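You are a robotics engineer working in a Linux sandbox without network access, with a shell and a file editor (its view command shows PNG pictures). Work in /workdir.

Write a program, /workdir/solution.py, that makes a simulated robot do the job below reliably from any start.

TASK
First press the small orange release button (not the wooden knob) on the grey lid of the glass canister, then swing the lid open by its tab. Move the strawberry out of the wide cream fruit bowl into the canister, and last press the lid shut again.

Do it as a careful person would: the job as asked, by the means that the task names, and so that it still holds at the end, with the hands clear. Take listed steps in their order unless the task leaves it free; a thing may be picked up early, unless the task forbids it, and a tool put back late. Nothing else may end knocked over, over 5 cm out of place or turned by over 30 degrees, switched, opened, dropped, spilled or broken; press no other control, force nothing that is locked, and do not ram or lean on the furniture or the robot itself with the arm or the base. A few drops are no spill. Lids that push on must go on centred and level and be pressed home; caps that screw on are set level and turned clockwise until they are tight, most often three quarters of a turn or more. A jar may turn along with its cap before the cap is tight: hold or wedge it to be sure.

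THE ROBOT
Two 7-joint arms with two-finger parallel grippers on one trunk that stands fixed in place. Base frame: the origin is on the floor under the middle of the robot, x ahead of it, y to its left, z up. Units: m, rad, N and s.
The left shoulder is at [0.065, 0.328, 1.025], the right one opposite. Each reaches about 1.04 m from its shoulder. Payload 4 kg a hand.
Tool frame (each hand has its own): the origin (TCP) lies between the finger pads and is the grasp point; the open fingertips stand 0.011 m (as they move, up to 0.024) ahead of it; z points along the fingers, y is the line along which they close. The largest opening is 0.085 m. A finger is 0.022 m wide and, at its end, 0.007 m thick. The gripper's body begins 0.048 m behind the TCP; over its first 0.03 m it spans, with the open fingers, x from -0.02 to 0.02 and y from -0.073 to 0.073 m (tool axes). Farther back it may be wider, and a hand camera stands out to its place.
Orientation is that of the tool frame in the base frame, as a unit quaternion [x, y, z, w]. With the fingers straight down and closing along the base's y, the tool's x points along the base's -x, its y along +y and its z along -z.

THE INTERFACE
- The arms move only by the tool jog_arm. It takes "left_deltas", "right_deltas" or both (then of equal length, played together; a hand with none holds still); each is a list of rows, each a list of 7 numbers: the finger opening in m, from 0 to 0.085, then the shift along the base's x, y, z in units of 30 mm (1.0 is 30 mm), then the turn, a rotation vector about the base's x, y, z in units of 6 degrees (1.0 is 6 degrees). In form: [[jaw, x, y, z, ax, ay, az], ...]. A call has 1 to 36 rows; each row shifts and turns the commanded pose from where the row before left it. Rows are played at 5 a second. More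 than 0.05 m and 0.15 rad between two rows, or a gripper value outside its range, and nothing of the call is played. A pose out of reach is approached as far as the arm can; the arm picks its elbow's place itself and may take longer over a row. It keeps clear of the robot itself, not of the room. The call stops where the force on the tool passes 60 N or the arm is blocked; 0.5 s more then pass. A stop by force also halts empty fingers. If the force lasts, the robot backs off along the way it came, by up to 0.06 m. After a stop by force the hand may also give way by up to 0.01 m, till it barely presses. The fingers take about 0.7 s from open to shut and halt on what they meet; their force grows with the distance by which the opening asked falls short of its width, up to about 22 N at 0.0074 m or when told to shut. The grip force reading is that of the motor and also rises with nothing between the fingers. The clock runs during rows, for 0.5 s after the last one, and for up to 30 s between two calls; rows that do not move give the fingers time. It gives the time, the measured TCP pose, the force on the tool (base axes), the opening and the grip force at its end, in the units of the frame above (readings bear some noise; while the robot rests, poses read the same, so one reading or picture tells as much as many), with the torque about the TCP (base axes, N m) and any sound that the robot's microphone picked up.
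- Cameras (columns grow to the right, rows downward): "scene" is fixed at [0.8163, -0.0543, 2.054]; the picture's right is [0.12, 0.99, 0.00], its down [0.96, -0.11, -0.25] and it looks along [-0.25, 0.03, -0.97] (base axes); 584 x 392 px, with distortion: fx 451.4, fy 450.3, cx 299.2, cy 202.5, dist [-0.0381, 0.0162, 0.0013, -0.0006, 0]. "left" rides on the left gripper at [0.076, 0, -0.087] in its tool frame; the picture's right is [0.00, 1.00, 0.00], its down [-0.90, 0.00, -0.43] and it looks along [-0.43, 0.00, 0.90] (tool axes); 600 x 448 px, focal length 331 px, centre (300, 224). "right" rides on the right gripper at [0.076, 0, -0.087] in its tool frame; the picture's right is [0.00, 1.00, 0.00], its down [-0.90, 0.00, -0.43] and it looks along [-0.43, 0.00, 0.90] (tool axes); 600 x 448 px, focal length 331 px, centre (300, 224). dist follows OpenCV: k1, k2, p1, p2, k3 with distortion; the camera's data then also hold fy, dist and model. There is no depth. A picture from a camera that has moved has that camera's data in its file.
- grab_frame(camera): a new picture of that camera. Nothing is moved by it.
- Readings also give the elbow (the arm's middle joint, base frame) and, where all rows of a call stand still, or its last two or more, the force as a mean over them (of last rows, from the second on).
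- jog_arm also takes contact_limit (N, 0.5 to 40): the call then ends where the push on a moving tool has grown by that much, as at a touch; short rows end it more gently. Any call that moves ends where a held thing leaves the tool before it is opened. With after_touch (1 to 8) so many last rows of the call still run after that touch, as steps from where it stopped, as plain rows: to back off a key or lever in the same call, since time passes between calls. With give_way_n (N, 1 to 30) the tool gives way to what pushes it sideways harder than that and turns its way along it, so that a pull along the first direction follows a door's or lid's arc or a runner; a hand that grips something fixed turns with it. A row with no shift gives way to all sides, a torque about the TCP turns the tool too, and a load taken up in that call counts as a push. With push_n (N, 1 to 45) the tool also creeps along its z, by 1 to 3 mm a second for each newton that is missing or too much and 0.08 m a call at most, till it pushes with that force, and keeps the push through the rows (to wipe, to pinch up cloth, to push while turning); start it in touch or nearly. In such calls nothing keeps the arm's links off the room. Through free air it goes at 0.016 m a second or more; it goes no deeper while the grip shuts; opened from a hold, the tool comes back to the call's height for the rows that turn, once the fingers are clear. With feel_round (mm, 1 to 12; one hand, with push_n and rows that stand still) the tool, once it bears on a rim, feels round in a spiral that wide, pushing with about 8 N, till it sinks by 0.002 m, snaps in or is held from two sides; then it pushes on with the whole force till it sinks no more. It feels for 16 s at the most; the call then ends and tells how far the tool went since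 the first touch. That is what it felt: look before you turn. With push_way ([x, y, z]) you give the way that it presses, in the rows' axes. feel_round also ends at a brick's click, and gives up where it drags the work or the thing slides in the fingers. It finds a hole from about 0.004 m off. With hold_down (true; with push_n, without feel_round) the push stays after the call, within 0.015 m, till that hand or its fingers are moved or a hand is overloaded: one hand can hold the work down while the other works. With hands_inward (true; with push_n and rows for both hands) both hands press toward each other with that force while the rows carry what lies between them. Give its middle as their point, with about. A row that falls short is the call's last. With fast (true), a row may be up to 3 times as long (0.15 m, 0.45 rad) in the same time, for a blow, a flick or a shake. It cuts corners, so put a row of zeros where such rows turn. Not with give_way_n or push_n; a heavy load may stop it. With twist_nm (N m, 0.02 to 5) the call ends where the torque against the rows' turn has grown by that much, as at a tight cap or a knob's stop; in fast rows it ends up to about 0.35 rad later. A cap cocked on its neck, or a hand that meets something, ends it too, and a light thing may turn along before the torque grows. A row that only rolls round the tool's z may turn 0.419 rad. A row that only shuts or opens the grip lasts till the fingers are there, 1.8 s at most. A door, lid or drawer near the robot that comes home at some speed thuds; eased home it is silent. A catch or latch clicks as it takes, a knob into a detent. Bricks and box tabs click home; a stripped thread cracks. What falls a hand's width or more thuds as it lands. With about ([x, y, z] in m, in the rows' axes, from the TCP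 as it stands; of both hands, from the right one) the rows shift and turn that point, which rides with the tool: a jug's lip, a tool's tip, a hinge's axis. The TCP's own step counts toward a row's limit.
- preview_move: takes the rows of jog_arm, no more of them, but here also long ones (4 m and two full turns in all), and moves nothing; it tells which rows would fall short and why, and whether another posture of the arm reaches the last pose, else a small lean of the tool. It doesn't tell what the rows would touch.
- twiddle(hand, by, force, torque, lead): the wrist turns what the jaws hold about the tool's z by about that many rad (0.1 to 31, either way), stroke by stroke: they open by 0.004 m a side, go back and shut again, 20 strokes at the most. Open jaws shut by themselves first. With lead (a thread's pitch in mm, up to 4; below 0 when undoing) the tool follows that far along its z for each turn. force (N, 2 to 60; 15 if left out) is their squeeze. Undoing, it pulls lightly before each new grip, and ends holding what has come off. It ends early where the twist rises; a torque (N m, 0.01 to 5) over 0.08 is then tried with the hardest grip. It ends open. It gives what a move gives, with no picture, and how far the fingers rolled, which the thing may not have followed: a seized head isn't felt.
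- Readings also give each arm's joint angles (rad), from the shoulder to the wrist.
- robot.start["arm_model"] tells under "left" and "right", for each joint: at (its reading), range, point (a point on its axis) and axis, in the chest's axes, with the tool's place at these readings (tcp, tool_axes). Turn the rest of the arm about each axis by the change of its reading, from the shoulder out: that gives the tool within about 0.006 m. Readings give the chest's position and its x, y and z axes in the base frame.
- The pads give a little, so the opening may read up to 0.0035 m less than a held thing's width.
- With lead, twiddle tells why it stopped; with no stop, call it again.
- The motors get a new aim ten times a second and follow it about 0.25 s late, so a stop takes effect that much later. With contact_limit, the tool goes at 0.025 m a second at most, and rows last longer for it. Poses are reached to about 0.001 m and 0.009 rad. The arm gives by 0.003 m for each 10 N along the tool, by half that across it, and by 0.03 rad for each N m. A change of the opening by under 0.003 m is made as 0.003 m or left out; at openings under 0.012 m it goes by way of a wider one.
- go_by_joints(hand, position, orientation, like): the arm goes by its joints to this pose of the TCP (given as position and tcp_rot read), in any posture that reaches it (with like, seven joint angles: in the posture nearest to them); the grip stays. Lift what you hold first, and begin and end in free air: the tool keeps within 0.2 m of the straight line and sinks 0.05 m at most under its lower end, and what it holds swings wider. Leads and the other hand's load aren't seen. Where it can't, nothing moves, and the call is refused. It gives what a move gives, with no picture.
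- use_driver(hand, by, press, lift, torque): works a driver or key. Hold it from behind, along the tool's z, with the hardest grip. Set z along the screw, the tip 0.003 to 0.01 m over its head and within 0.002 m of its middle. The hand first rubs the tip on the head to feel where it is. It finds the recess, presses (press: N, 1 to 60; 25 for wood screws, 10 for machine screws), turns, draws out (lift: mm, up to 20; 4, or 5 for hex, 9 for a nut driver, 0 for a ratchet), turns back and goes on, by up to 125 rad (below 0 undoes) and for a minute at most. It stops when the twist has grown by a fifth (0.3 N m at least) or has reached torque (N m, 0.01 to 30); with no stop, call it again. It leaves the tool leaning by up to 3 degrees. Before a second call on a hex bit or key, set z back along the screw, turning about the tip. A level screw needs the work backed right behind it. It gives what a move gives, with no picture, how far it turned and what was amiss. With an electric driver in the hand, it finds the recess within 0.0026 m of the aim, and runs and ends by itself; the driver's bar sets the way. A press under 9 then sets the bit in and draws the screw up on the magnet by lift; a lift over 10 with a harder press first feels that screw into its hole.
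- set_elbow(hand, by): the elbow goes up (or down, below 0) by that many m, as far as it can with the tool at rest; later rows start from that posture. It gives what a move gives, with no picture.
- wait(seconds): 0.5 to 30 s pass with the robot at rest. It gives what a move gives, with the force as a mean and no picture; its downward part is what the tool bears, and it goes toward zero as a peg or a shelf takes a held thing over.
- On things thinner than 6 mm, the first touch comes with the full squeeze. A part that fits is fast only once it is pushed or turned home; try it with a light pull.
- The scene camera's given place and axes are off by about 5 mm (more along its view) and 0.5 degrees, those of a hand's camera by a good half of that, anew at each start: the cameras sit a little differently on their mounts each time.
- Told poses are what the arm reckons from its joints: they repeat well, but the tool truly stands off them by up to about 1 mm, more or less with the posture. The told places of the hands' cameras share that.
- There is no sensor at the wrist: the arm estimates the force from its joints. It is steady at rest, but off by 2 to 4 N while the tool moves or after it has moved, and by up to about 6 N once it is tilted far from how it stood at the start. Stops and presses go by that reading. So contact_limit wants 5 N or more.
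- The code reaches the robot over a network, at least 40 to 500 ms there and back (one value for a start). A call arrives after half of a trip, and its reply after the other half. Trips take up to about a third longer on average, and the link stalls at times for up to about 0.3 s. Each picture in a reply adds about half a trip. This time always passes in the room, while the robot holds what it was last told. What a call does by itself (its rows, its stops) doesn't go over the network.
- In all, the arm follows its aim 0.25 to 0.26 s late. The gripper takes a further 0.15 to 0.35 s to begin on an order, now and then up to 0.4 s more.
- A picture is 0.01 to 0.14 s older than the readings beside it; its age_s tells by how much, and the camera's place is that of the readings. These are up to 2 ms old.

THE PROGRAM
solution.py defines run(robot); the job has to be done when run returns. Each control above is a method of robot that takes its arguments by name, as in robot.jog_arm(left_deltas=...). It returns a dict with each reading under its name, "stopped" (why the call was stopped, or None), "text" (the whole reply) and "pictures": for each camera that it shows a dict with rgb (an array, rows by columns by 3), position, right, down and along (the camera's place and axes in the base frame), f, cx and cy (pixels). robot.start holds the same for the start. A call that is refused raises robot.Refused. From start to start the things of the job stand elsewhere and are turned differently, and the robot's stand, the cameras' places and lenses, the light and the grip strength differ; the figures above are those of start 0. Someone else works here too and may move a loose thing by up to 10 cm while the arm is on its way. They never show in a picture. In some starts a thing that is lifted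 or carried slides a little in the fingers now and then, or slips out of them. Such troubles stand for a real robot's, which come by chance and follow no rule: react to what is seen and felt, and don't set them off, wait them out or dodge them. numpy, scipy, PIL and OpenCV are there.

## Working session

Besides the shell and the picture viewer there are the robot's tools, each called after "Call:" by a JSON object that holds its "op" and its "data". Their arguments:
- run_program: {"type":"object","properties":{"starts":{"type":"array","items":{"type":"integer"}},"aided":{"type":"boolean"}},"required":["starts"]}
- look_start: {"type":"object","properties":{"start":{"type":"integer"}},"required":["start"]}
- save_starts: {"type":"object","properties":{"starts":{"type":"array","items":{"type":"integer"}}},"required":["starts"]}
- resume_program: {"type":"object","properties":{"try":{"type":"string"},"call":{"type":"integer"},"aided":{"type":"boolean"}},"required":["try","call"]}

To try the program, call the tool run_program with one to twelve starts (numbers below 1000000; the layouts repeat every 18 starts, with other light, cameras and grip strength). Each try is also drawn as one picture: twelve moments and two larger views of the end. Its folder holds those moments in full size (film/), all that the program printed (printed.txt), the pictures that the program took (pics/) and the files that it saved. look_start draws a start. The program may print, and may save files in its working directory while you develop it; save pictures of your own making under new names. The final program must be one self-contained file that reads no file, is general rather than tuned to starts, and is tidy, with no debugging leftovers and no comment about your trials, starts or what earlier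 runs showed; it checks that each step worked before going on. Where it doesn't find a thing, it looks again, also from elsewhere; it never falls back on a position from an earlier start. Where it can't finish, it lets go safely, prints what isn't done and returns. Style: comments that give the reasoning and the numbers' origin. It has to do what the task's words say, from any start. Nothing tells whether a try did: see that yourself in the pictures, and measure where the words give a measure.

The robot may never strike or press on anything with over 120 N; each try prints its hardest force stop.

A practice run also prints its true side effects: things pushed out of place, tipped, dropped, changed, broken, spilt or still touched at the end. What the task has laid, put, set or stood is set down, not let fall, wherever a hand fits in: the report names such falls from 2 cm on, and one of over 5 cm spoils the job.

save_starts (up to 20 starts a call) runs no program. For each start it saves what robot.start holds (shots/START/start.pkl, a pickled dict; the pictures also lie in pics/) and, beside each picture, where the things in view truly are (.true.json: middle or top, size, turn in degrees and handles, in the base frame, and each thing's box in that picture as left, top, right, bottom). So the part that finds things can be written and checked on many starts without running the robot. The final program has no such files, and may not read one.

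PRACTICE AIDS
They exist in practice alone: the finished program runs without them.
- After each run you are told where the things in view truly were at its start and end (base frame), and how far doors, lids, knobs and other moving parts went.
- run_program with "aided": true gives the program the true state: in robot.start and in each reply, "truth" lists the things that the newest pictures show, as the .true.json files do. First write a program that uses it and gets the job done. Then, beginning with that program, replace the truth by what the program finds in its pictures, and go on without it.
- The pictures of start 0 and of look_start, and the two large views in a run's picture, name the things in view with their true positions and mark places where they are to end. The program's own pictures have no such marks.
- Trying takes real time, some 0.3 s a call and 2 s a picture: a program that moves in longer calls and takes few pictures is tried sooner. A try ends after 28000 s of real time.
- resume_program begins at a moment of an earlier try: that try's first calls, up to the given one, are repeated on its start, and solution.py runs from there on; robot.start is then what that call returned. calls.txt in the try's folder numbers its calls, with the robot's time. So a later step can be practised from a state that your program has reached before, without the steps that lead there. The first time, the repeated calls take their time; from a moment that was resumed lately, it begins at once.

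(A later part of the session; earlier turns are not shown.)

Call:
{"op": "run_program", "data": {"starts": [450000,450002,450004,450010,450012,450014,450009,450015,450007], "aided": false}}

```text
start 450000: the program ran to its end; ended at 420 s after 244 calls; force stops 0; side effects: none; picture: runs/041_start450000/film.png
truly, at the start (base frame, m): canister vent button middle [0.712, 0.076, 1.067], slid to -0.0 (shut 0.0, open 0.003); canister lid middle [0.675, 0.092, 1.055], turned to -0.0 degrees (shut 0.0, open 100.0); hulled strawberry middle [0.893, -0.045, 0.936], turned -135.0 degrees; vacuum canister middle [0.675, 0.093, 0.979], turned 12.0 degrees; canister pump middle [0.671, 0.108, 1.115], slid to -0.0 (shut 0.0, open 0.028)
truly, at the end (base frame, m): canister vent button middle [0.713, 0.076, 1.067], slid to -0.0 (shut 0.0, open 0.003); canister lid middle [0.676, 0.092, 1.055], turned to -0.0 degrees (shut 0.0, open 100.0); hulled strawberry middle [0.681, 0.103, 0.934], turned -111.0 degrees; vacuum canister middle [0.675, 0.093, 0.979], turned 13.0 degrees; canister pump middle [0.672, 0.107, 1.115], slid to -0.0 (shut 0.0, open 0.028); stoneware fruit bowl middle [0.936, -0.087, 0.948], turned -135.0 degrees
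truly, parts that move: canister vent button slides from 0 (shut) to 3 (open) mm: -0 at the start, -0 to 3 on the way, -0 at the end; canister lid turns from 0 (shut) to 100 (open) degrees: -0 at the start, -0 to 96.4 on the way, -0 at the end; canister pump slides from 0 (shut) to 28 (open) mm: -0 at the start, -0 to -0 on the way, -0 at the end; island top drawer slides from 0 (shut) to 440 (open) mm: 0 at the start, 0 to 0 on the way, 0 at the end
Done.

start 450002: the program ran to its end; ended at 396 s after 255 calls; force stops 0; side effects: none; picture: runs/041_start450002/film.png
truly, at the start (base frame, m): canister vent button middle [0.617, -0.039, 1.067], slid to -0.0 (shut 0.0, open 0.003); canister lid middle [0.577, -0.039, 1.055], turned to -0.0 degrees (shut 0.0, open 100.0); hulled strawberry middle [0.8, 0.007, 0.936], turned -90.0 degrees; vacuum canister middle [0.576, -0.038, 0.979], turned 36.0 degrees; canister pump middle [0.567, -0.026, 1.115], slid to -0.0 (shut 0.0, open 0.028)
truly, at the end (base frame, m): canister vent button middle [0.618, -0.041, 1.067], slid to -0.0 (shut 0.0, open 0.003); canister lid middle [0.577, -0.04, 1.055], turned to -0.0 degrees (shut 0.0, open 100.0); hulled strawberry middle [0.581, -0.035, 0.935], turned -119.0 degrees; vacuum canister middle [0.577, -0.039, 0.979], turned 35.0 degrees; canister pump middle [0.568, -0.027, 1.115], slid to -0.0 (shut 0.0, open 0.028); stoneware fruit bowl middle [0.86, 0.007, 0.948], turned -90.0 degrees
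truly, parts that move: canister vent button slides from 0 (shut) to 3 (open) mm: -0 at the start, -0 to 3 on the way, -0 at the end; canister lid turns from 0 (shut) to 100 (open) degrees: -0 at the start, -0 to 96.1 on the way, -0 at the end; canister pump slides from 0 (shut) to 28 (open) mm: -0 at the start, -0 to -0 on the way, -0 at the end
Done.

start 450004: the program ran to its end; ended at 409 s after 237 calls; force stops 0; side effects: none; picture: runs/041_start450004/film.png
truly, at the start (base frame, m): canister vent button middle [0.577, -0.098, 1.067], slid to -0.0 (shut 0.0, open 0.003); canister lid middle [0.593, -0.06, 1.055], turned to -0.0 degrees (shut 0.0, open 100.0); hulled strawberry middle [0.821, 0.1, 0.936], turned -90.0 degrees; vacuum canister middle [0.594, -0.06, 0.979], turned -77.0 degrees; canister pump middle [0.609, -0.057, 1.115], slid to -0.0 (shut 0.0, open 0.028)
truly, at the end (base frame, m): canister vent button middle [0.577, -0.098, 1.067], slid to -0.0 (shut 0.0, open 0.003); canister lid middle [0.593, -0.061, 1.055], turned to -0.0 degrees (shut 0.0, open 100.0); vacuum canister middle [0.594, -0.06, 0.979], turned -77.0 degrees; canister pump middle [0.608, -0.057, 1.115], slid to -0.0 (shut 0.0, open 0.028); stoneware fruit bowl middle [0.881, 0.1, 0.948], turned -90.0 degrees
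truly, parts that move: canister vent button slides from 0 (shut) to 3 (open) mm: -0 at the start, -0 to 3 on the way, -0 at the end; canister lid turns from 0 (shut) to 100 (open) degrees: -0 at the start, -0 to 96.5 on the way, -0 at the end; canister pump slides from 0 (shut) to 28 (open) mm: -0 at the start, -0 to -0 on the way, -0 at the end
Done.

start 450010: the program ran to its end; ended at 393 s after 246 calls; force stops 0; side effects: none; picture: runs/041_start450010/film.png
truly, at the start (base frame, m): canister vent button middle [0.618, -0.152, 1.067], slid to -0.0 (shut 0.0, open 0.003); canister lid middle [0.654, -0.133, 1.055], turned to -0.0 degrees (shut 0.0, open 100.0); hulled strawberry middle [0.737, 0.171, 0.936], turned -45.0 degrees; vacuum canister middle [0.655, -0.133, 0.979], turned -116.0 degrees; canister pump middle [0.668, -0.139, 1.115], slid to -0.0 (shut 0.0, open 0.028)
truly, at the end (base frame, m): canister vent button middle [0.618, -0.152, 1.067], slid to -0.0 (shut 0.0, open 0.003); canister lid middle [0.654, -0.132, 1.055], turned to -0.0 degrees (shut 0.0, open 100.0); hulled strawberry middle [0.658, -0.168, 0.936], turned -133.0 degrees; vacuum canister middle [0.655, -0.133, 0.979], turned -116.0 degrees; canister pump middle [0.668, -0.139, 1.115], slid to -0.0 (shut 0.0, open 0.028); stoneware fruit bowl middle [0.779, 0.214, 0.948], turned -45.0 degrees
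truly, parts that move: canister vent button slides from 0 (shut) to 3 (open) mm: -0 at the start, -0 to 3 on the way, -0 at the end; canister lid turns from 0 (shut) to 100 (open) degrees: -0 at the start, -0 to 96.2 on the way, -0 at the end; canister pump slides from 0 (shut) to 28 (open) mm: -0 at the start, -0 to -0 on the way, -0 at the end
Done.

start 450012: the program ran to its end; ended at 440 s after 248 calls; force stops 0; side effects: none; picture: runs/041_start450012/film.png
truly, at the start (base frame, m): canister vent button middle [0.648, 0.044, 1.067], slid to -0.0 (shut 0.0, open 0.003); canister lid middle [0.612, 0.063, 1.055], turned to -0.0 degrees (shut 0.0, open 100.0); hulled strawberry middle [0.835, 0.013, 0.936], turned -135.0 degrees; vacuum canister middle [0.612, 0.064, 0.979], turned 8.0 degrees; canister pump middle [0.61, 0.079, 1.115], slid to -0.0 (shut 0.0, open 0.028)
truly, at the end (base frame, m): canister vent button middle [0.649, 0.043, 1.067], slid to -0.0 (shut 0.0, open 0.003); canister lid middle [0.613, 0.062, 1.055], turned to -0.0 degrees (shut 0.0, open 100.0); vacuum canister middle [0.612, 0.063, 0.979], turned 8.0 degrees; canister pump middle [0.61, 0.078, 1.115], slid to -0.0 (shut 0.0, open 0.028); stoneware fruit bowl middle [0.878, -0.029, 0.948], turned -135.0 degrees
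truly, parts that move: canister vent button slides from 0 (shut) to 3 (open) mm: -0 at the start, -0 to 3 on the way, -0 at the end; canister lid turns from 0 (shut) to 100 (open) degrees: -0 at the start, -0 to 96 on the way, -0 at the end; canister pump slides from 0 (shut) to 28 (open) mm: -0 at the start, -0 to -0 on the way, -0 at the end; island top drawer slides from 0 (shut) to 440 (open) mm: 0 at the start, 0 to 0 on the way, 0 at the end
Done.

start 450014: the program ran to its end; ended at 366 s after 249 calls; force stops 0; side effects: none; picture: runs/041_start450014/film.png
truly, at the start (base frame, m): canister vent button middle [0.64, -0.039, 1.067], slid to -0.0 (shut 0.0, open 0.003); canister lid middle [0.603, -0.021, 1.055], turned to -0.0 degrees (shut 0.0, open 100.0); hulled strawberry middle [0.731, 0.165, 0.936], turned -45.0 degrees; vacuum canister middle [0.603, -0.021, 0.979], turned 11.0 degrees; canister pump middle [0.6, -0.006, 1.115], slid to -0.0 (shut 0.0, open 0.028)
truly, at the end (base frame, m): canister vent button middle [0.641, -0.039, 1.067], slid to -0.0 (shut 0.0, open 0.003); canister lid middle [0.604, -0.022, 1.055], turned to -0.0 degrees (shut 0.0, open 100.0); hulled strawberry middle [0.596, 0.014, 0.932], turned 41.0 degrees; vacuum canister middle [0.604, -0.021, 0.979], turned 11.0 degrees; canister pump middle [0.601, -0.006, 1.115], slid to -0.0 (shut 0.0, open 0.028); stoneware fruit bowl middle [0.774, 0.208, 0.948], turned -45.0 degrees
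truly, parts that move: canister vent button slides from 0 (shut) to 3 (open) mm: -0 at the start, -0 to 3 on the way, -0 at the end; canister lid turns from 0 (shut) to 100 (open) degrees: -0 at the start, -0 to 96 on the way, -0 at the end; canister pump slides from 0 (shut) to 28 (open) mm: -0 at the start, -0 to -0 on the way, -0 at the end
Done.

start 450009: the program ran to its end; ended at 413 s after 232 calls; force stops 0; side effects: canister lid was forced against its lock; picture: runs/041_start450009/film.png
truly, at the start (base frame, m): canister vent button middle [0.532, 0.078, 1.067], slid to -0.0 (shut 0.0, open 0.003); canister lid middle [0.493, 0.087, 1.055], turned to -0.0 degrees (shut 0.0, open 100.0); hulled strawberry middle [0.913, -0.135, 0.936], turned -135.0 degrees; vacuum canister middle [0.492, 0.088, 0.979], turned 24.0 degrees; canister pump middle [0.486, 0.101, 1.115], slid to -0.0 (shut 0.0, open 0.028)
truly, at the end (base frame, m): canister vent button middle [0.533, 0.078, 1.067], slid to -0.0 (shut 0.0, open 0.003); canister lid middle [0.493, 0.086, 1.055], turned to -0.0 degrees (shut 0.0, open 100.0); hulled strawberry middle [0.496, 0.099, 0.934], turned -96.0 degrees; vacuum canister middle [0.493, 0.087, 0.979], turned 24.0 degrees; canister pump middle [0.487, 0.101, 1.115], slid to -0.0 (shut 0.0, open 0.028)
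truly, parts that move: canister vent button slides from 0 (shut) to 3 (open) mm: -0 at the start, -0 to 3 on the way, -0 at the end; canister lid turns from 0 (shut) to 100 (open) degrees: -0 at the start, -0 to 96.4 on the way, -0 at the end; canister pump slides from 0 (shut) to 28 (open) mm: -0 at the start, -0 to -0 on the way, -0 at the end
Done.

start 450015: the program ran to its end; ended at 374 s after 232 calls; force stops 0; side effects: none; picture: runs/041_start450015/film.png
truly, at the start (base frame, m): canister vent button middle [0.605, -0.113, 1.067], slid to -0.0 (shut 0.0, open 0.003); canister lid middle [0.639, -0.092, 1.055], turned to -0.0 degrees (shut 0.0, open 100.0); hulled strawberry middle [0.934, 0.1, 0.936], turned -90.0 degrees; vacuum canister middle [0.64, -0.092, 0.979], turned -112.0 degrees; canister pump middle [0.654, -0.098, 1.115], slid to -0.0 (shut 0.0, open 0.028)
truly, at the end (base frame, m): canister vent button middle [0.605, -0.113, 1.067], slid to -0.0 (shut 0.0, open 0.003); canister lid middle [0.639, -0.091, 1.055], turned to -0.0 degrees (shut 0.0, open 100.0); hulled strawberry middle [0.643, -0.098, 0.934], turned -150.0 degrees; vacuum canister middle [0.64, -0.092, 0.979], turned -111.0 degrees; canister pump middle [0.654, -0.097, 1.115], slid to -0.0 (shut 0.0, open 0.028)
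truly, parts that move: canister vent button slides from 0 (shut) to 3 (open) mm: -0 at the start, -0 to 3 on the way, -0 at the end; canister lid turns from 0 (shut) to 100 (open) degrees: -0 at the start, -0 to 96.5 on the way, -0 at the end; canister pump slides from 0 (shut) to 28 (open) mm: -0 at the start, -0 to -0 on the way, -0 at the end; island top drawer slides from 0 (shut) to 440 (open) mm: 0 at the start, 0 to 0 on the way, 0 at the end
Done.

start 450007: the program ran to its end; ended at 376 s after 243 calls; force stops 0; side effects: none; picture: runs/041_start450007/film.png
truly, at the start (base frame, m): canister vent button middle [0.651, -0.152, 1.067], slid to -0.0 (shut 0.0, open 0.003); canister lid middle [0.69, -0.161, 1.055], turned to -0.0 degrees (shut 0.0, open 100.0); hulled strawberry middle [0.885, 0.175, 0.936], turned -45.0 degrees; vacuum canister middle [0.691, -0.162, 0.979], turned -156.0 degrees; canister pump middle [0.697, -0.176, 1.115], slid to -0.0 (shut 0.0, open 0.028)
truly, at the end (base frame, m): canister vent button middle [0.651, -0.151, 1.067], slid to -0.0 (shut 0.0, open 0.003); canister lid middle [0.691, -0.159, 1.055], turned to -0.0 degrees (shut 0.0, open 100.0); hulled strawberry middle [0.673, -0.139, 0.93], turned 155.0 degrees; vacuum canister middle [0.691, -0.16, 0.979], turned -156.0 degrees; canister pump middle [0.697, -0.173, 1.115], slid to -0.0 (shut 0.0, open 0.028); stoneware fruit bowl middle [0.928, 0.218, 0.948], turned -45.0 degrees
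truly, parts that move: canister vent button slides from 0 (shut) to 3 (open) mm: -0 at the start, -0 to 3 on the way, -0 at the end; canister lid turns from 0 (shut) to 100 (open) degrees: -0 at the start, -0 to 97.3 on the way, -0 at the end; canister pump slides from 0 (shut) to 28 (open) mm: -0 at the start, -0 to -0 on the way, -0 at the end
Done.
```

Call:
{"op": "run_program", "data": {"starts": [720008,720013,720016,720001,720003,720005,720006,720011,720017], "aided": false}}

```text
start 720008: the program ran to its end; ended at 377 s after 227 calls; force stops 0; side effects: none; picture: runs/042_start720008/film.png
truly, at the start (base frame, m): canister vent button middle [0.571, -0.087, 1.067], slid to -0.0 (shut 0.0, open 0.003); canister lid middle [0.576, -0.127, 1.055], turned to -0.0 degrees (shut 0.0, open 100.0); hulled strawberry middle [0.801, 0.189, 0.936], turned -45.0 degrees; vacuum canister middle [0.575, -0.128, 0.979], turned 132.0 degrees; canister pump middle [0.564, -0.138, 1.115], slid to -0.0 (shut 0.0, open 0.028)
truly, at the end (base frame, m): canister vent button middle [0.573, -0.086, 1.067], slid to -0.0 (shut 0.0, open 0.003); canister lid middle [0.577, -0.127, 1.055], turned to -0.0 degrees (shut 0.0, open 100.0); vacuum canister middle [0.576, -0.127, 0.979], turned 131.0 degrees; canister pump middle [0.565, -0.137, 1.115], slid to -0.0 (shut 0.0, open 0.028)
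truly, parts that move: canister vent button slides from 0 (shut) to 3 (open) mm: -0 at the start, -0 to -0 on the way, -0 at the end; canister lid turns from 0 (shut) to 100 (open) degrees: -0 at the start, -0 to 96.6 on the way, -0 at the end; canister pump slides from 0 (shut) to 28 (open) mm: -0 at the start, -0 to -0 on the way, -0 at the end
Done.

start 720013: the program ran to its end; ended at 338 s after 227 calls; force stops 0; side effects: none; picture: runs/042_start720013/film.png
truly, at the start (base frame, m): canister vent button middle [0.659, -0.056, 1.067], slid to -0.0 (shut 0.0, open 0.003); canister lid middle [0.679, -0.091, 1.055], turned to -0.0 degrees (shut 0.0, open 100.0); hulled strawberry middle [0.739, 0.251, 0.936], turned -45.0 degrees; vacuum canister middle [0.679, -0.092, 0.979], turned 156.0 degrees; canister pump middle [0.673, -0.106, 1.115], slid to -0.0 (shut 0.0, open 0.028)
truly, at the end (base frame, m): canister vent button middle [0.66, -0.055, 1.067], slid to -0.0 (shut 0.0, open 0.003); canister lid middle [0.68, -0.091, 1.055], turned to -0.0 degrees (shut 0.0, open 100.0); hulled strawberry middle [0.692, -0.11, 0.934], turned -104.0 degrees; vacuum canister middle [0.68, -0.092, 0.979], turned 156.0 degrees; canister pump middle [0.674, -0.105, 1.115], slid to -0.0 (shut 0.0, open 0.028); stoneware fruit bowl middle [0.781, 0.293, 0.948], turned -45.0 degrees
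truly, parts that move: canister vent button slides from 0 (shut) to 3 (open) mm: -0 at the start, -0 to 3 on the way, -0 at the end; canister lid turns from 0 (shut) to 100 (open) degrees: -0 at the start, -0 to 97.7 on the way, -0 at the end; canister pump slides from 0 (shut) to 28 (open) mm: -0 at the start, -0 to -0 on the way, -0 at the end
Done.

start 720016: the program ran to its end; ended at 323 s after 226 calls; force stops 0; side effects: none; picture: runs/042_start720016/film.png
truly, at the start (base frame, m): canister vent button middle [0.594, -0.054, 1.067], slid to -0.0 (shut 0.0, open 0.003); canister lid middle [0.554, -0.062, 1.055], turned to -0.0 degrees (shut 0.0, open 100.0); hulled strawberry middle [0.8, -0.014, 0.936], turned -90.0 degrees; vacuum canister middle [0.553, -0.061, 0.979], turned 47.0 degrees; canister pump middle [0.542, -0.051, 1.115], slid to -0.0 (shut 0.0, open 0.028)
truly, at the end (base frame, m): canister vent button middle [0.594, -0.055, 1.067], slid to -0.0 (shut 0.0, open 0.003); canister lid middle [0.554, -0.062, 1.055], turned to -0.0 degrees (shut 0.0, open 100.0); hulled strawberry middle [0.537, -0.061, 0.934], turned -155.0 degrees; vacuum canister middle [0.553, -0.062, 0.979], turned 46.0 degrees; canister pump middle [0.543, -0.051, 1.115], slid to -0.0 (shut 0.0, open 0.028); stoneware fruit bowl middle [0.86, -0.014, 0.948], turned -90.0 degrees
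truly, parts that move: canister vent button slides from 0 (shut) to 3 (open) mm: -0 at the start, -0 to 3 on the way, -0 at the end; canister lid turns from 0 (shut) to 100 (open) degrees: -0 at the start, -0 to 96.1 on the way, -0 at the end; canister pump slides from 0 (shut) to 28 (open) mm: -0 at the start, -0 to -0 on the way, -0 at the end
Done.

start 720001: the program ran to its end; ended at 363 s after 255 calls; force stops 0; side effects: none; picture: runs/042_start720001/film.png
truly, at the start (base frame, m): canister vent button middle [0.562, -0.011, 1.067], slid to -0.0 (shut 0.0, open 0.003); canister lid middle [0.522, -0.015, 1.055], turned to -0.0 degrees (shut 0.0, open 100.0); hulled strawberry middle [0.834, 0.15, 0.936], turned -90.0 degrees; vacuum canister middle [0.521, -0.014, 0.979], turned 41.0 degrees; canister pump middle [0.511, -0.003, 1.115], slid to -0.0 (shut 0.0, open 0.028)
truly, at the end (base frame, m): canister vent button middle [0.563, -0.011, 1.067], slid to -0.0 (shut 0.0, open 0.003); canister lid middle [0.522, -0.015, 1.055], turned to -0.0 degrees (shut 0.0, open 100.0); hulled strawberry middle [0.518, -0.016, 0.936], turned -160.0 degrees; vacuum canister middle [0.521, -0.014, 0.979], turned 41.0 degrees; canister pump middle [0.511, -0.003, 1.115], slid to -0.0 (shut 0.0, open 0.028)
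truly, parts that move: canister vent button slides from 0 (shut) to 3 (open) mm: -0 at the start, -0 to 3 on the way, -0 at the end; canister lid turns from 0 (shut) to 100 (open) degrees: -0 at the start, -0 to 95.9 on the way, -0 at the end; canister pump slides from 0 (shut) to 28 (open) mm: -0 at the start, -0 to -0 on the way, -0 at the end; island top drawer slides from 0 (shut) to 440 (open) mm: 0 at the start, 0 to 0 on the way, 0 at the end; island middle drawer slides from 0 (shut) to 440 (open) mm: 0 at the start, 0 to 0 on the way, 0 at the end
Done.

start 720003: the program ran to its end; ended at 327 s after 227 calls; force stops 0; side effects: none; picture: runs/042_start720003/film.png
truly, at the start (base frame, m): canister vent button middle [0.627, -0.124, 1.067], slid to -0.0 (shut 0.0, open 0.003); canister lid middle [0.601, -0.092, 1.055], turned to -0.0 degrees (shut 0.0, open 100.0); hulled strawberry middle [0.728, 0.163, 0.936], turned -45.0 degrees; vacuum canister middle [0.602, -0.091, 0.979], turned -16.0 degrees; canister pump middle [0.606, -0.077, 1.115], slid to -0.0 (shut 0.0, open 0.028)
truly, at the end (base frame, m): canister vent button middle [0.628, -0.124, 1.067], slid to -0.0 (shut 0.0, open 0.003); canister lid middle [0.602, -0.092, 1.055], turned to -0.0 degrees (shut 0.0, open 100.0); vacuum canister middle [0.603, -0.091, 0.979], turned -16.0 degrees; canister pump middle [0.607, -0.077, 1.115], slid to -0.0 (shut 0.0, open 0.028); stoneware fruit bowl middle [0.771, 0.205, 0.948], turned -45.0 degrees
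truly, parts that move: canister vent button slides from 0 (shut) to 3 (open) mm: -0 at the start, -0 to 3 on the way, -0 at the end; canister lid turns from 0 (shut) to 100 (open) degrees: -0 at the start, -0 to 96.3 on the way, -0 at the end; canister pump slides from 0 (shut) to 28 (open) mm: -0 at the start, -0 to -0 on the way, -0 at the end
Done.

start 720005: the program ran to its end; ended at 409 s after 238 calls; force stops 0; side effects: none; picture: runs/042_start720005/film.png
truly, at the start (base frame, m): canister vent button middle [0.681, 0.061, 1.067], slid to -0.0 (shut 0.0, open 0.003); canister lid middle [0.64, 0.068, 1.055], turned to -0.0 degrees (shut 0.0, open 100.0); hulled strawberry middle [0.87, -0.049, 0.936], turned -135.0 degrees; vacuum canister middle [0.64, 0.069, 0.979], turned 27.0 degrees; canister pump middle [0.633, 0.082, 1.115], slid to -0.0 (shut 0.0, open 0.028)
truly, at the end (base frame, m): canister vent button middle [0.682, 0.061, 1.067], slid to -0.0 (shut 0.0, open 0.003); canister lid middle [0.641, 0.067, 1.055], turned to -0.0 degrees (shut 0.0, open 100.0); hulled strawberry middle [0.643, 0.045, 0.93], turned 62.0 degrees; vacuum canister middle [0.641, 0.068, 0.979], turned 28.0 degrees; canister pump middle [0.634, 0.081, 1.115], slid to -0.0 (shut 0.0, open 0.028); stoneware fruit bowl middle [0.913, -0.091, 0.948], turned -135.0 degrees
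truly, parts that move: canister vent button slides from 0 (shut) to 3 (open) mm: -0 at the start, -0 to 3 on the way, -0 at the end; canister lid turns from 0 (shut) to 100 (open) degrees: -0 at the start, -0 to 96.1 on the way, -0 at the end; canister pump slides from 0 (shut) to 28 (open) mm: -0 at the start, -0 to -0 on the way, -0 at the end
Done.

start 720006: the program ran to its end; ended at 414 s after 281 calls; force stops 0; side effects: none; picture: runs/042_start720006/film.png
truly, at the start (base frame, m): canister vent button middle [0.542, -0.039, 1.067], slid to -0.0 (shut 0.0, open 0.003); canister lid middle [0.575, -0.063, 1.055], turned to -0.0 degrees (shut 0.0, open 100.0); hulled strawberry middle [0.701, 0.135, 0.936], turned -45.0 degrees; vacuum canister middle [0.575, -0.064, 0.979], turned 179.0 degrees; canister pump middle [0.575, -0.079, 1.115], slid to -0.0 (shut 0.0, open 0.028); stoneware fruit bowl middle [0.743, 0.177, 0.948], turned -45.0 degrees
truly, at the end (base frame, m): canister vent button middle [0.543, -0.039, 1.067], slid to -0.0 (shut 0.0, open 0.003); canister lid middle [0.575, -0.063, 1.055], turned to -0.0 degrees (shut 0.0, open 100.0); vacuum canister middle [0.575, -0.064, 0.979], turned 179.0 degrees; canister pump middle [0.575, -0.079, 1.115], slid to -0.0 (shut 0.0, open 0.028); stoneware fruit bowl middle [0.743, 0.177, 0.948], turned -45.0 degrees
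truly, parts that move: canister vent button slides from 0 (shut) to 3 (open) mm: -0 at the start, -0 to 3 on the way, -0 at the end; canister lid turns from 0 (shut) to 100 (open) degrees: -0 at the start, -0 to 97.4 on the way, -0 at the end; canister pump slides from 0 (shut) to 28 (open) mm: -0 at the start, -0 to -0 on the way, -0 at the end
Done.

start 720011: the program ran to its end; ended at 374 s after 236 calls; force stops 0; side effects: none; picture: runs/042_start720011/film.png
truly, at the start (base frame, m): canister vent button middle [0.538, 0.01, 1.067], slid to -0.0 (shut 0.0, open 0.003); canister lid middle [0.573, -0.012, 1.055], turned to -0.0 degrees (shut 0.0, open 100.0); hulled strawberry middle [0.789, 0.05, 0.936], turned -90.0 degrees; vacuum canister middle [0.573, -0.013, 0.979], turned -176.0 degrees; canister pump middle [0.574, -0.028, 1.115], slid to -0.0 (shut 0.0, open 0.028)
truly, at the end (base frame, m): canister vent button middle [0.539, 0.01, 1.067], slid to -0.0 (shut 0.0, open 0.003); canister lid middle [0.574, -0.011, 1.055], turned to -0.0 degrees (shut 0.0, open 100.0); vacuum canister middle [0.574, -0.012, 0.979], turned -176.0 degrees; canister pump middle [0.575, -0.027, 1.115], slid to -0.0 (shut 0.0, open 0.028); stoneware fruit bowl middle [0.849, 0.05, 0.948], turned -90.0 degrees
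truly, parts that move: canister vent button slides from 0 (shut) to 3 (open) mm: -0 at the start, -0 to 3 on the way, -0 at the end; canister lid turns from 0 (shut) to 100 (open) degrees: -0 at the start, -0 to 96.5 on the way, -0 at the end; canister pump slides from 0 (shut) to 28 (open) mm: -0 at the start, -0 to -0 on the way, -0 at the end
Done.

start 720017: the program ran to its end; ended at 385 s after 253 calls; force stops 0; side effects: none; picture: runs/042_start720017/film.png
truly, at the start (base frame, m): canister vent button middle [0.52, 0.16, 1.067], slid to -0.0 (shut 0.0, open 0.003); canister lid middle [0.558, 0.147, 1.055], turned to -0.0 degrees (shut 0.0, open 100.0); hulled strawberry middle [0.821, -0.098, 0.936], turned -135.0 degrees; vacuum canister middle [0.559, 0.146, 0.979], turned -163.0 degrees; canister pump middle [0.563, 0.131, 1.115], slid to -0.0 (shut 0.0, open 0.028)
truly, at the end (base frame, m): canister vent button middle [0.52, 0.16, 1.067], slid to -0.0 (shut 0.0, open 0.003); canister lid middle [0.559, 0.147, 1.055], turned to -0.0 degrees (shut 0.0, open 100.0); vacuum canister middle [0.559, 0.146, 0.979], turned -162.0 degrees; canister pump middle [0.564, 0.131, 1.115], slid to -0.0 (shut 0.0, open 0.028)
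truly, parts that move: canister vent button slides from 0 (shut) to 3 (open) mm: -0 at the start, -0 to 3 on the way, -0 at the end; canister lid turns from 0 (shut) to 100 (open) degrees: -0 at the start, -0 to 97 on the way, -0 at the end; canister pump slides from 0 (shut) to 28 (open) mm: -0 at the start, -0 to -0 on the way, -0 at the end; island top drawer slides from 0 (shut) to 440 (open) mm: 0 at the start, 0 to 0 on the way, 0 at the end; island middle drawer slides from 0 (shut) to 440 (open) mm: 0 at the start, 0 to 0 on the way, 0 at the end
Done.
```

```bash
cd /workdir && md5sum solution.py dev/solution_040.py && sed -n 18,100p runs/041_start450009/calls.txt | awk '{printf "%s %s %s; ", $1,$2,substr($4,1,4)}'; echo; cat runs/041_start450009/printed.txt; ls runs/041_start450009/film
```

```text
cc5689b576b923d05c2709ecd6bf79e8  solution.py
cc5689b576b923d05c2709ecd6bf79e8  dev/solution_040.py
18 38.6 go_b; 19 40.9 go_b; 20 43.3 go_b; 21 46.1 go_b; 22 48.6 go_b; 23 51.1 go_b; 24 53.7 go_b; 25 54.1 grab; 26 54.7 grab; 27 57.1 go_b; 28 59.1 go_b; 29 62.1 go_b; 30 62.5 grab; 31 63.0 grab; 32 63.7 grab; 33 70.9 go_b; 34 73.2 jog_; 35 73.6 grab; 36 74.2 grab; 37 74.8 grab; 38 79.2 jog_; 39 79.6 grab; 40 80.3 grab; 41 80.9 grab; 42 84.2 jog_; 43 92.3 jog_; 44 93.6 jog_; 45 95.3 jog_; 46 99.5 go_b; 47 101.6 go_b; 48 103.9 jog_; 49 106.2 jog_; 50 108.2 go_b; 51 108.6 grab; 52 109.2 grab; 53 109.8 grab; 54 114.2 jog_; 55 114.6 grab; 56 115.1 grab; 57 115.9 grab; 58 119.4 jog_; 59 121.5 jog_; 60 123.2 jog_; 61 124.5 jog_; 62 128.4 jog_; 63 129.5 jog_; 64 130.6 jog_; 65 131.7 jog_; 66 132.8 jog_; 67 133.9 jog_; 68 135.1 jog_; 69 136.8 jog_; 70 138.6 jog_; 71 140.3 jog_; 72 142.1 jog_; 73 144.1 jog_; 74 144.7 grab; 75 145.3 grab; 76 145.9 grab; 77 150.8 go_b; 78 153.3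 go_b; 79 155.5 jog_; 80 158.0 go_b; 81 158.4 grab; 82 159.0 grab; 83 159.6 grab; 84 163.2 jog_; 85 165.2 jog_; 86 167.0 jog_; 87 174.3 jog_; 88 176.2 jog_; 89 178.3 jog_; 90 178.7 grab; 91 179.4 grab; 92 180.0 grab; 93 182.4 grab; 94 183.0 grab; 95 183.6 grab; 96 189.0 go_b; 97 191.7 go_b; 98 194.2 go_b; 99 196.1 go_b; 100 198.8 go_b; 
Done.
00_0s.png
01_30s.png
02_54s.png
03_80s.png
04_122s.png
05_158s.png
06_182s.png
07_241s.png
08_310s.png
09_362s.png
10_380s.png
11_413s.png
```

View /workdir/runs/041_start450009/film.png

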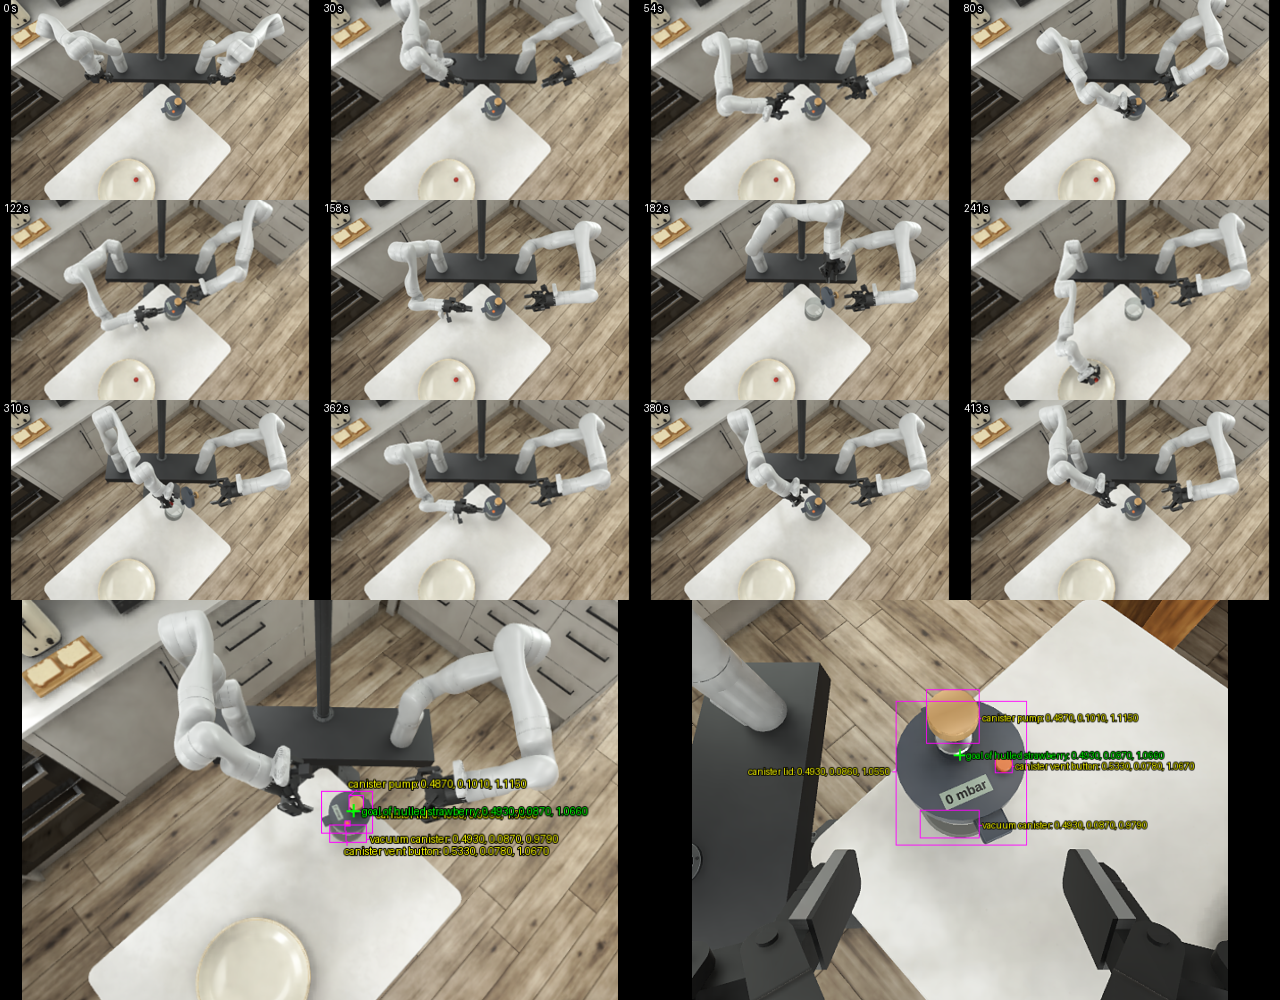

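```bash
cd /workdir && ls runs | tail -30 && ls runs/041_start450009 && cat runs/041_start450009/printed.txt && cat runs/041_start450009/calls.txt | cut -c1-200 | sed -n 35,100p
```

```text
039_start20017
039_start20019
039_start20021
039_start20022
039_start20023
039_start20024
039_start20025
039_start20027
039_start20029
039_start20031
039_start20032
039_start20033
041_start450000
041_start450002
041_start450004
041_start450007
041_start450009
041_start450010
041_start450012
041_start450014
041_start450015
042_start720001
042_start720003
042_start720005
042_start720006
042_start720008
042_start720011
042_start720013
042_start720016
042_start720017
calls.txt
film
film.png
pics
printed.txt
solution.py
Done.
35 73.6 s grab_frame
36 74.2 s grab_frame
37 74.8 s grab_frame
38 79.2 s jog_arm
39 79.6 s grab_frame
40 80.3 s grab_frame
41 80.9 s grab_frame
42 84.2 s jog_arm
43 92.3 s jog_arm
44 93.6 s jog_arm
45 95.3 s jog_arm
46 99.5 s go_by_joints
47 101.6 s go_by_joints
48 103.9 s jog_arm
49 106.2 s jog_arm
50 108.2 s go_by_joints
51 108.6 s grab_frame
52 109.2 s grab_frame
53 109.8 s grab_frame
54 114.2 s jog_arm
55 114.6 s grab_frame
56 115.1 s grab_frame
57 115.9 s grab_frame
58 119.4 s jog_arm
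59 121.5 s jog_arm
60 123.2 s jog_arm
61 124.5 s jog_arm
62 128.4 s jog_arm
63 129.5 s jog_arm
64 130.6 s jog_arm
65 131.7 s jog_arm
66 132.8 s jog_arm
67 133.9 s jog_arm
68 135.1 s jog_arm
69 136.8 s jog_arm
70 138.6 s jog_arm
71 140.3 s jog_arm
72 142.1 s jog_arm
73 144.1 s jog_arm
74 144.7 s grab_frame
75 145.3 s grab_frame
76 145.9 s grab_frame
77 150.8 s go_by_joints
78 153.3 s go_by_joints
79 155.5 s jog_arm
80 158.0 s go_by_joints
81 158.4 s grab_frame
82 159.0 s grab_frame
83 159.6 s grab_frame
84 163.2 s jog_arm
85 165.2 s jog_arm
86 167.0 s jog_arm
87 174.3 s jog_arm
88 176.2 s jog_arm
89 178.3 s jog_arm
90 178.7 s grab_frame
91 179.4 s grab_frame
92 180.0 s grab_frame
93 182.4 s grab_frame
94 183.0 s grab_frame
95 183.6 s grab_frame
96 189.0 s go_by_joints
97 191.7 s go_by_joints
98 194.2 s go_by_joints
99 196.1 s go_by_joints
100 198.8 s go_by_joints
```

```bash
cd /workdir && cat src/g_job.py
```

```text
SAME_PLACE = 0.015  # a plan is shifted along with its thing up to this far, and made anew beyond
SHUT_SPOTS = [(0.048, 0.0, LID_TOP), (0.042, -0.02, LID_TOP)]  # over the catch, yet inside the glass's foot
ON_CATCH = rad(2.6)  # an unlatched lid rests on its catch at this angle; pictures tell angles to about half a degree
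OPEN_ENOUGH = rad(88)  # from here on the lid stays up by itself
MOTOR_SHARE = 0.45  # the grip's motor shows this much of what bears on a finger, by the arm's own force reading
TRIES = 5


class Job:
    def __init__(self, robot):
        self.world = World()
        self.arms = Arm(robot, "left"), Arm(robot, "right")
        self.arms[0].other, self.arms[1].other = self.arms[::-1]
        self.eyes = Eyes(robot, self.arms, self.world)
        self.carrier, self.pick = None, None  # the arm that has the berry, and the plan by which it took it

    # ---- getting about

    def travel(self, arm, goal):
        """Short hops keep the arm on the straight joint runs that were checked."""
        arm.goal = goal
        for via in plan_route(self.world, arm, goal):
            hops = int(np.abs(via - arm.q).max() / 0.6) + 1
            for q in np.linspace(arm.q, via, hops + 1)[1:]:
                arm.hop(q)

    def watch(self, arm, avoid=NOTHING, **wishes):
        plan = plan_view(self.world, arm, self.world.middle, np.vstack([avoid, arm.other.balls()]), **wishes)
        self.travel(arm, cheapest([plan], "a view of the canister").q[0])
        arm.grip(OPEN)

    def stand_back(self):
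        """The nearer hand goes first, since it may be in the other's way; one with the berry stays over the counter."""
        for arm in sorted(self.arms, key=lambda arm: np.linalg.norm(arm.position - self.world.middle)):
            if arm is not self.carrier:
                self.watch(arm)

    def go(self, plan, opening):
        """To a plan's first pose, while the other hand keeps out of the way with its camera on the canister."""
        arm, other = plan.arm, plan.arm.other
        busy = arm.balls(plan.q).reshape(-1, 4)
        x, y, z = (self.world.middle - other.position) @ other.axes
        if np.hypot(x, y) > 0.06 or z < 0.15 or ball_gap(other.balls(), busy) < ARM_GAP:
            self.watch(other, busy)
        self.travel(arm, plan.q[0])
        arm.grip(opening)

    def close_in(self, plan, look, stages):
        """Look again from the first poses of a plan. False, with the hand backed off, if the thing has moved."""
        origin = anchor = plan.anchor()
        for stage in range(stages):
            if stage:
                plan.arm.move(plan.position[stage])
            try:
                look()
            except Trouble:
                plan.arm.move(plan.position[0])
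                raise
            drift, anchor = plan.anchor() - anchor, plan.anchor()
            if np.linalg.norm(anchor - origin) > SAME_PLACE:
                log('MOVED', 1000 * (anchor - origin))
                plan.arm.move(plan.position[0])
                return False
            plan.position = plan.position + drift
        return True

    def approach(self, planner, opening, look, stages=2):
        for _ in range(TRIES):
            plan = planner()
            self.go(plan, opening)
            if self.close_in(plan, look, stages):
                return plan
        raise Trouble("what the hand was after kept moving")

    def either_arm(self, planner, what, *arguments):
        return lambda: cheapest([planner(self.world, arm, *arguments) for arm in self.arms], what)

    # ---- touching the lid

    @contextmanager
    def touching(self, plan):
        """Come down to the spot that the fingertips hover over; whatever happens, they leave it afterwards."""
        try:
            plan.arm.move(plan.position[-1] + 0.004 * UP, step=0.006)
            yield
        finally:
            log('press', 'off', 1000 * (plan.arm.position - plan.position[-1]) @ self.world.lid()[1], 'F', plan.arm.force)
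            # The arm gives by about 1 mm a newton, so it rises by that much before its place is read again.
            plan.arm.shift((0.008 + 0.001 * abs(plan.arm.force[2])) * UP)
            plan.arm.move(plan.position[0] + 0.015 * UP, step=0.02)

    def press_till_click(self, spots, what, forces):
        """Press with each force in turn, long enough for air to stream in; True once a click is heard."""
        plan = self.approach(self.either_arm(plan_press, what, spots), SHUT, self.eyes.look_at_canister)
        clicks = plan.arm.clicks
        with self.touching(plan):
            for force in forces:
                plan.arm.push_down(force, 36)
                if plan.arm.clicks > clicks:
                    return True
        return False

    @contextmanager
    def forking(self, plan):
        """Take the tab between the fingers; whatever happens, they leave it afterwards."""
        def pose(back):
            position, axes = fork_poses(self.world, plan.fork, [self.world.angle])
            return position[0] - back * axes[0][:, 2], axes[0]

        try:
            plan.arm.move(*pose(0.045))
            plan.arm.move(*pose(0.0), step=0.008)
            plan.arm.grip(FORK_NARROW)
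            yield
        finally:
            plan.arm.grip(FORK_WIDE)
            plan.arm.move(*pose(STANDOFF))

    def swing(self, plan, end, step):
        angles = np.linspace(self.world.angle, end, int(abs(end - self.world.angle) / step) + 2)
        plan.arm.trace(*fork_poses(self.world, plan.fork, angles))
        self.world.angle = end

    def lift_tab(self, plan):
        """Raise the tab degree by degree till the catch lets go, which makes no sound.

        A tab that is well up under little load is free. Latched, it gets as high only by tipping the held canister,
        and that takes over 10 N.
        """
        arm = plan.arm
        start, height, at_rest = self.world.angle, arm.position[2], arm.force[2]
        for degrees in range(1, 17):
            self.swing(plan, start + rad(degrees), rad(2))
            rise = arm.position[2] - height - arm.opening / 2 + LID_PARTS["tab"][1][2]
            load = (at_rest - arm.force[2] + arm.squeeze / MOTOR_SHARE) / 2  # both readings are rough
            log('lift', degrees, 'rise', round(1000 * rise, 1), 'load', round(load, 1), 'Fz', round(at_rest - arm.force[2], 1), 'sq', arm.squeeze, 'w', arm.opening, 'hold', arm.other.force)
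            if rise > 0.009 and load < 8.5:
                return
            if rise > 0.013 or load > 25:
                break
        self.swing(plan, start, rad(1))
        raise Trouble("the catch did not let go")

    def unlatch(self, force):
        """One hand holds the canister down while the other lifts the lid out of its catch and lays it on it."""
        for _ in range(TRIES):
            pair = plan_unlatch(self.world, self.arms)
            self.go(pair.fork, FORK_WIDE)
            pair.hold.arm.grip(SHUT)
            self.travel(pair.hold.arm, pair.hold.q[0])
            if self.close_in(pair.hold, self.eyes.look_at_canister, 2):
                break
        else:
            raise Trouble("the canister kept moving")
        with self.forking(pair.fork):
            with self.touching(pair.hold):
                pair.hold.arm.push_down(force, 15, hold=True)
                self.lift_tab(pair.fork)
            self.swing(pair.fork, ON_CATCH, rad(1))
        self.eyes.look_at_canister()

    def swing_lid(self, end):
        plan = self.approach(self.either_arm(plan_fork, "the tab", end), FORK_WIDE, self.eyes.look_at_canister, 1)
        with self.forking(plan):
            self.swing(plan, max(end, rad(12)), rad(3))
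            if end < self.world.angle:
                self.swing(plan, end, rad(1))  # eased down on its catch
        self.eyes.look_at_canister()

    # ---- handling the berry

    def plan_carry(self):
        picks = []
        for arm in self.arms:
            pick = plan_pick(self.world, arm)
            drop = pick and plan_drop(self.world, arm)
            if drop:
                pick.cost += drop.cost / 3
                picks.append(pick)
        return cheapest(picks, "the strawberry")

    def holds_berry(self):
        if self.carrier and not self.eyes.berry_in_hand(self.carrier):
            self.carrier = None
        return self.carrier is not None

    def squeeze_berry(self, arm):
        """Feel for the berry in very small steps, and stop at a squeeze of about 1 N, eight times its weight.

        Soft food dents from 7 N on, and these jaws go to 20 N once they are asked a millimetre under a thing's
        width. No picture tells the width between the pads that well.
        """
        opening = np.clip(self.world.berry_width, BERRY_WIDTH, BERRY_HEIGHT) + 0.0025  # on its side it is wider
        step = 0.0003
        while opening > BERRY_WIDTH - 0.005:
            arm.grip(opening + 0.0035)  # the fingers make no step under 3 mm
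            arm.grip(opening)
            squeeze = arm.mean_squeeze()
            log('grip', round(1000 * arm.jaw, 1), arm.opening, round(squeeze, 2), arm.force)
            if squeeze >= 0.9:
                return
            if squeeze >= 0.2:  # empty fingers read 0.1 N
                step = 0.0001
            opening -= step

    def pick_berry(self):
        plan = self.pick = self.approach(self.plan_carry, BERRY_WIDE, self.eyes.look_at_berry)
        try:
            plan.arm.move(plan.position[-1], step=0.006)
            self.carrier = plan.arm
            self.squeeze_berry(plan.arm)
        finally:
            plan.arm.move(plan.position[0], step=0.01)
        if not self.holds_berry():
            raise Trouble("the strawberry did not come up with the fingers")

    def set_down(self, plan):
        """Along a plan to its end, let go of the berry there, and come back."""
        arm = plan.arm
        try:
            arm.move(plan.position[-1], step=0.005)
            log('in', arm.force, arm.opening, arm.squeeze)
            arm.grip(max(arm.jaw + 0.004, BERRY_WIDTH + 0.003))
        finally:
            arm.move(plan.position[0], step=0.01)
        if self.holds_berry():
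            raise Trouble("the strawberry did not leave the fingers")

    # ---- the steps; tries counts the earlier attempts at a step

    def survey(self, tries):
        """The scene camera shows roughly where things are; then the hands look closely, each in three poses."""
        if tries and self.world.centre is None:
            for arm in self.arms:  # higher up and turned inward, the hands' cameras see more of the room
                arm.move(arm.position + 0.06 * UP, turn(EZ, -0.2 * arm.chain.outward) @ arm.axes)
        views = self.eyes.shoot()
        self.eyes.discover_canister(views)
        self.eyes.report('discover')
        for roll, back in ((rad(60), 0.3), (rad(-60), 0.18), (0.0, 0.18)):
            for arm in self.arms:
                self.watch(arm, best_roll=roll * arm.chain.outward, best_back=back)
            views += self.eyes.shoot(CAMERAS if roll == 0 else CAMERAS[1:])
        self.eyes.calibrate(views)
        self.eyes.find_berry(views)
        self.eyes.find_bowl(views)
        self.eyes.report('survey')

    def press_button(self, tries):
        if not self.press_till_click([BUTTON_TOP], "the button", (16, 24, 32)):
            raise Trouble("the button did not click")

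    def open_lid(self, tries):
        if self.world.angle < ON_CATCH / 2:
            self.unlatch(min(38 + 7 * tries, 45))
            if self.world.angle < ON_CATCH / 2:
                raise Trouble("the lid is still latched")
        if self.world.angle < OPEN_ENOUGH:
            self.swing_lid(WIDE_OPEN)
            if self.world.angle < OPEN_ENOUGH:
                raise Trouble("the lid is not wide open")

    def move_berry(self, tries):
        if not self.carrier:
            self.eyes.look_at_berry()
            if self.world.in_glass(self.world.berry):
                return
            self.open_lid(tries)
            self.pick_berry()
        arm = self.carrier
        self.eyes.look_at_canister()
        # The posture changes little with the berry in the fingers, or the wrist would swing it high.
        plan = self.approach(lambda: cheapest([plan_drop(self.world, arm, sloth=0.8)], "the canister's mouth"), arm.jaw,
                             self.eyes.look_at_canister)
        if not self.holds_berry():
            arm.move(plan.position[0])
            raise Trouble("the strawberry is no longer between the fingers")
        self.set_down(plan)
        self.eyes.look_at_berry()
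        if not self.world.in_glass(self.world.berry):
            raise Trouble("the strawberry is not in the canister")

    def shut_lid(self, tries):
        self.eyes.look_at_canister()
        if self.world.angle > 2 * ON_CATCH:
            self.swing_lid(ON_CATCH)
            if self.world.angle > 2 * ON_CATCH:
                raise Trouble("the lid is not down")
        clicked = self.press_till_click(SHUT_SPOTS, "the lid", (20, 30, 42))
        self.eyes.look_at_canister()
        if self.world.angle > (ON_CATCH if clicked else ON_CATCH / 3):
            raise Trouble("the lid is not latched")

    def attempt(self, step):
        """After trouble both hands look anew from other places, and the step goes on from what they see."""
        for tries in range(TRIES):
            try:
                if tries and self.world.bowl is not None:
                    self.holds_berry()
                    self.stand_back()
                    self.eyes.look_at_canister()
                step(tries)
                return True
            except Trouble as trouble:
                print(f"Trouble: {trouble}.")
                log('TROUBLE', trouble)
                for arm in self.arms:
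                    arm.shunned += [] if arm.goal is None else [arm.goal]
        return False

    def finish(self):
        """A berry that is still held goes back where it was taken; then the hands clear away."""
        try:
            if self.carrier:
                self.go(self.pick, self.carrier.jaw)
                self.set_down(self.pick)
            if self.world.centre is not None:
                self.stand_back()
        except Trouble as trouble:
            print(f"The hands stay where they are: {trouble}.")


def run(robot):
    job = Job(robot)
    steps = [(job.survey, "find the things"), (job.press_button, "press the release button"),
             (job.open_lid, "open the lid"), (job.move_berry, "put the strawberry into the canister"),
             (job.shut_lid, "press the lid shut")]
    while steps and job.attempt(steps[0][0]):
        log('DONE', steps[0][1])
        steps.pop(0)
    job.finish()
    print("Not done: " + ", ".join(name for _, name in steps) + "." if steps else "Done.")
```

```bash
cd /workdir && sed -n 195,240p runs/041_start450009/calls.txt && cat > solution.py <<'EOF'
def run(robot):
    print(robot.start.get("text", "")[:2500])
EOF
```

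```text
195 336.7 s go_by_joints
196 338.9 s go_by_joints
197 341.1 s go_by_joints
198 343.4 s go_by_joints
199 343.8 s grab_frame
200 344.4 s grab_frame
201 345.0 s grab_frame
202 348.8 s jog_arm
203 350.9 s jog_arm
204 352.8 s jog_arm
205 359.6 s jog_arm
206 362.5 s jog_arm
207 364.2 s jog_arm
208 366.3 s jog_arm
209 366.6 s grab_frame
210 367.3 s grab_frame
211 367.9 s grab_frame
212 373.4 s go_by_joints
213 375.6 s go_by_joints
214 377.6 s go_by_joints
215 379.4 s jog_arm
216 379.8 s grab_frame
217 380.4 s grab_frame
218 381.0 s grab_frame
219 385.2 s jog_arm
220 385.6 s grab_frame
221 386.2 s grab_frame
222 386.8 s grab_frame
223 390.2 s jog_arm
224 398.3 s jog_arm
225 399.8 s jog_arm
226 401.8 s jog_arm
227 402.2 s grab_frame
228 402.9 s grab_frame
229 403.5 s grab_frame
230 407.6 s go_by_joints
231 409.9 s jog_arm
232 412.5 s go_by_joints
```

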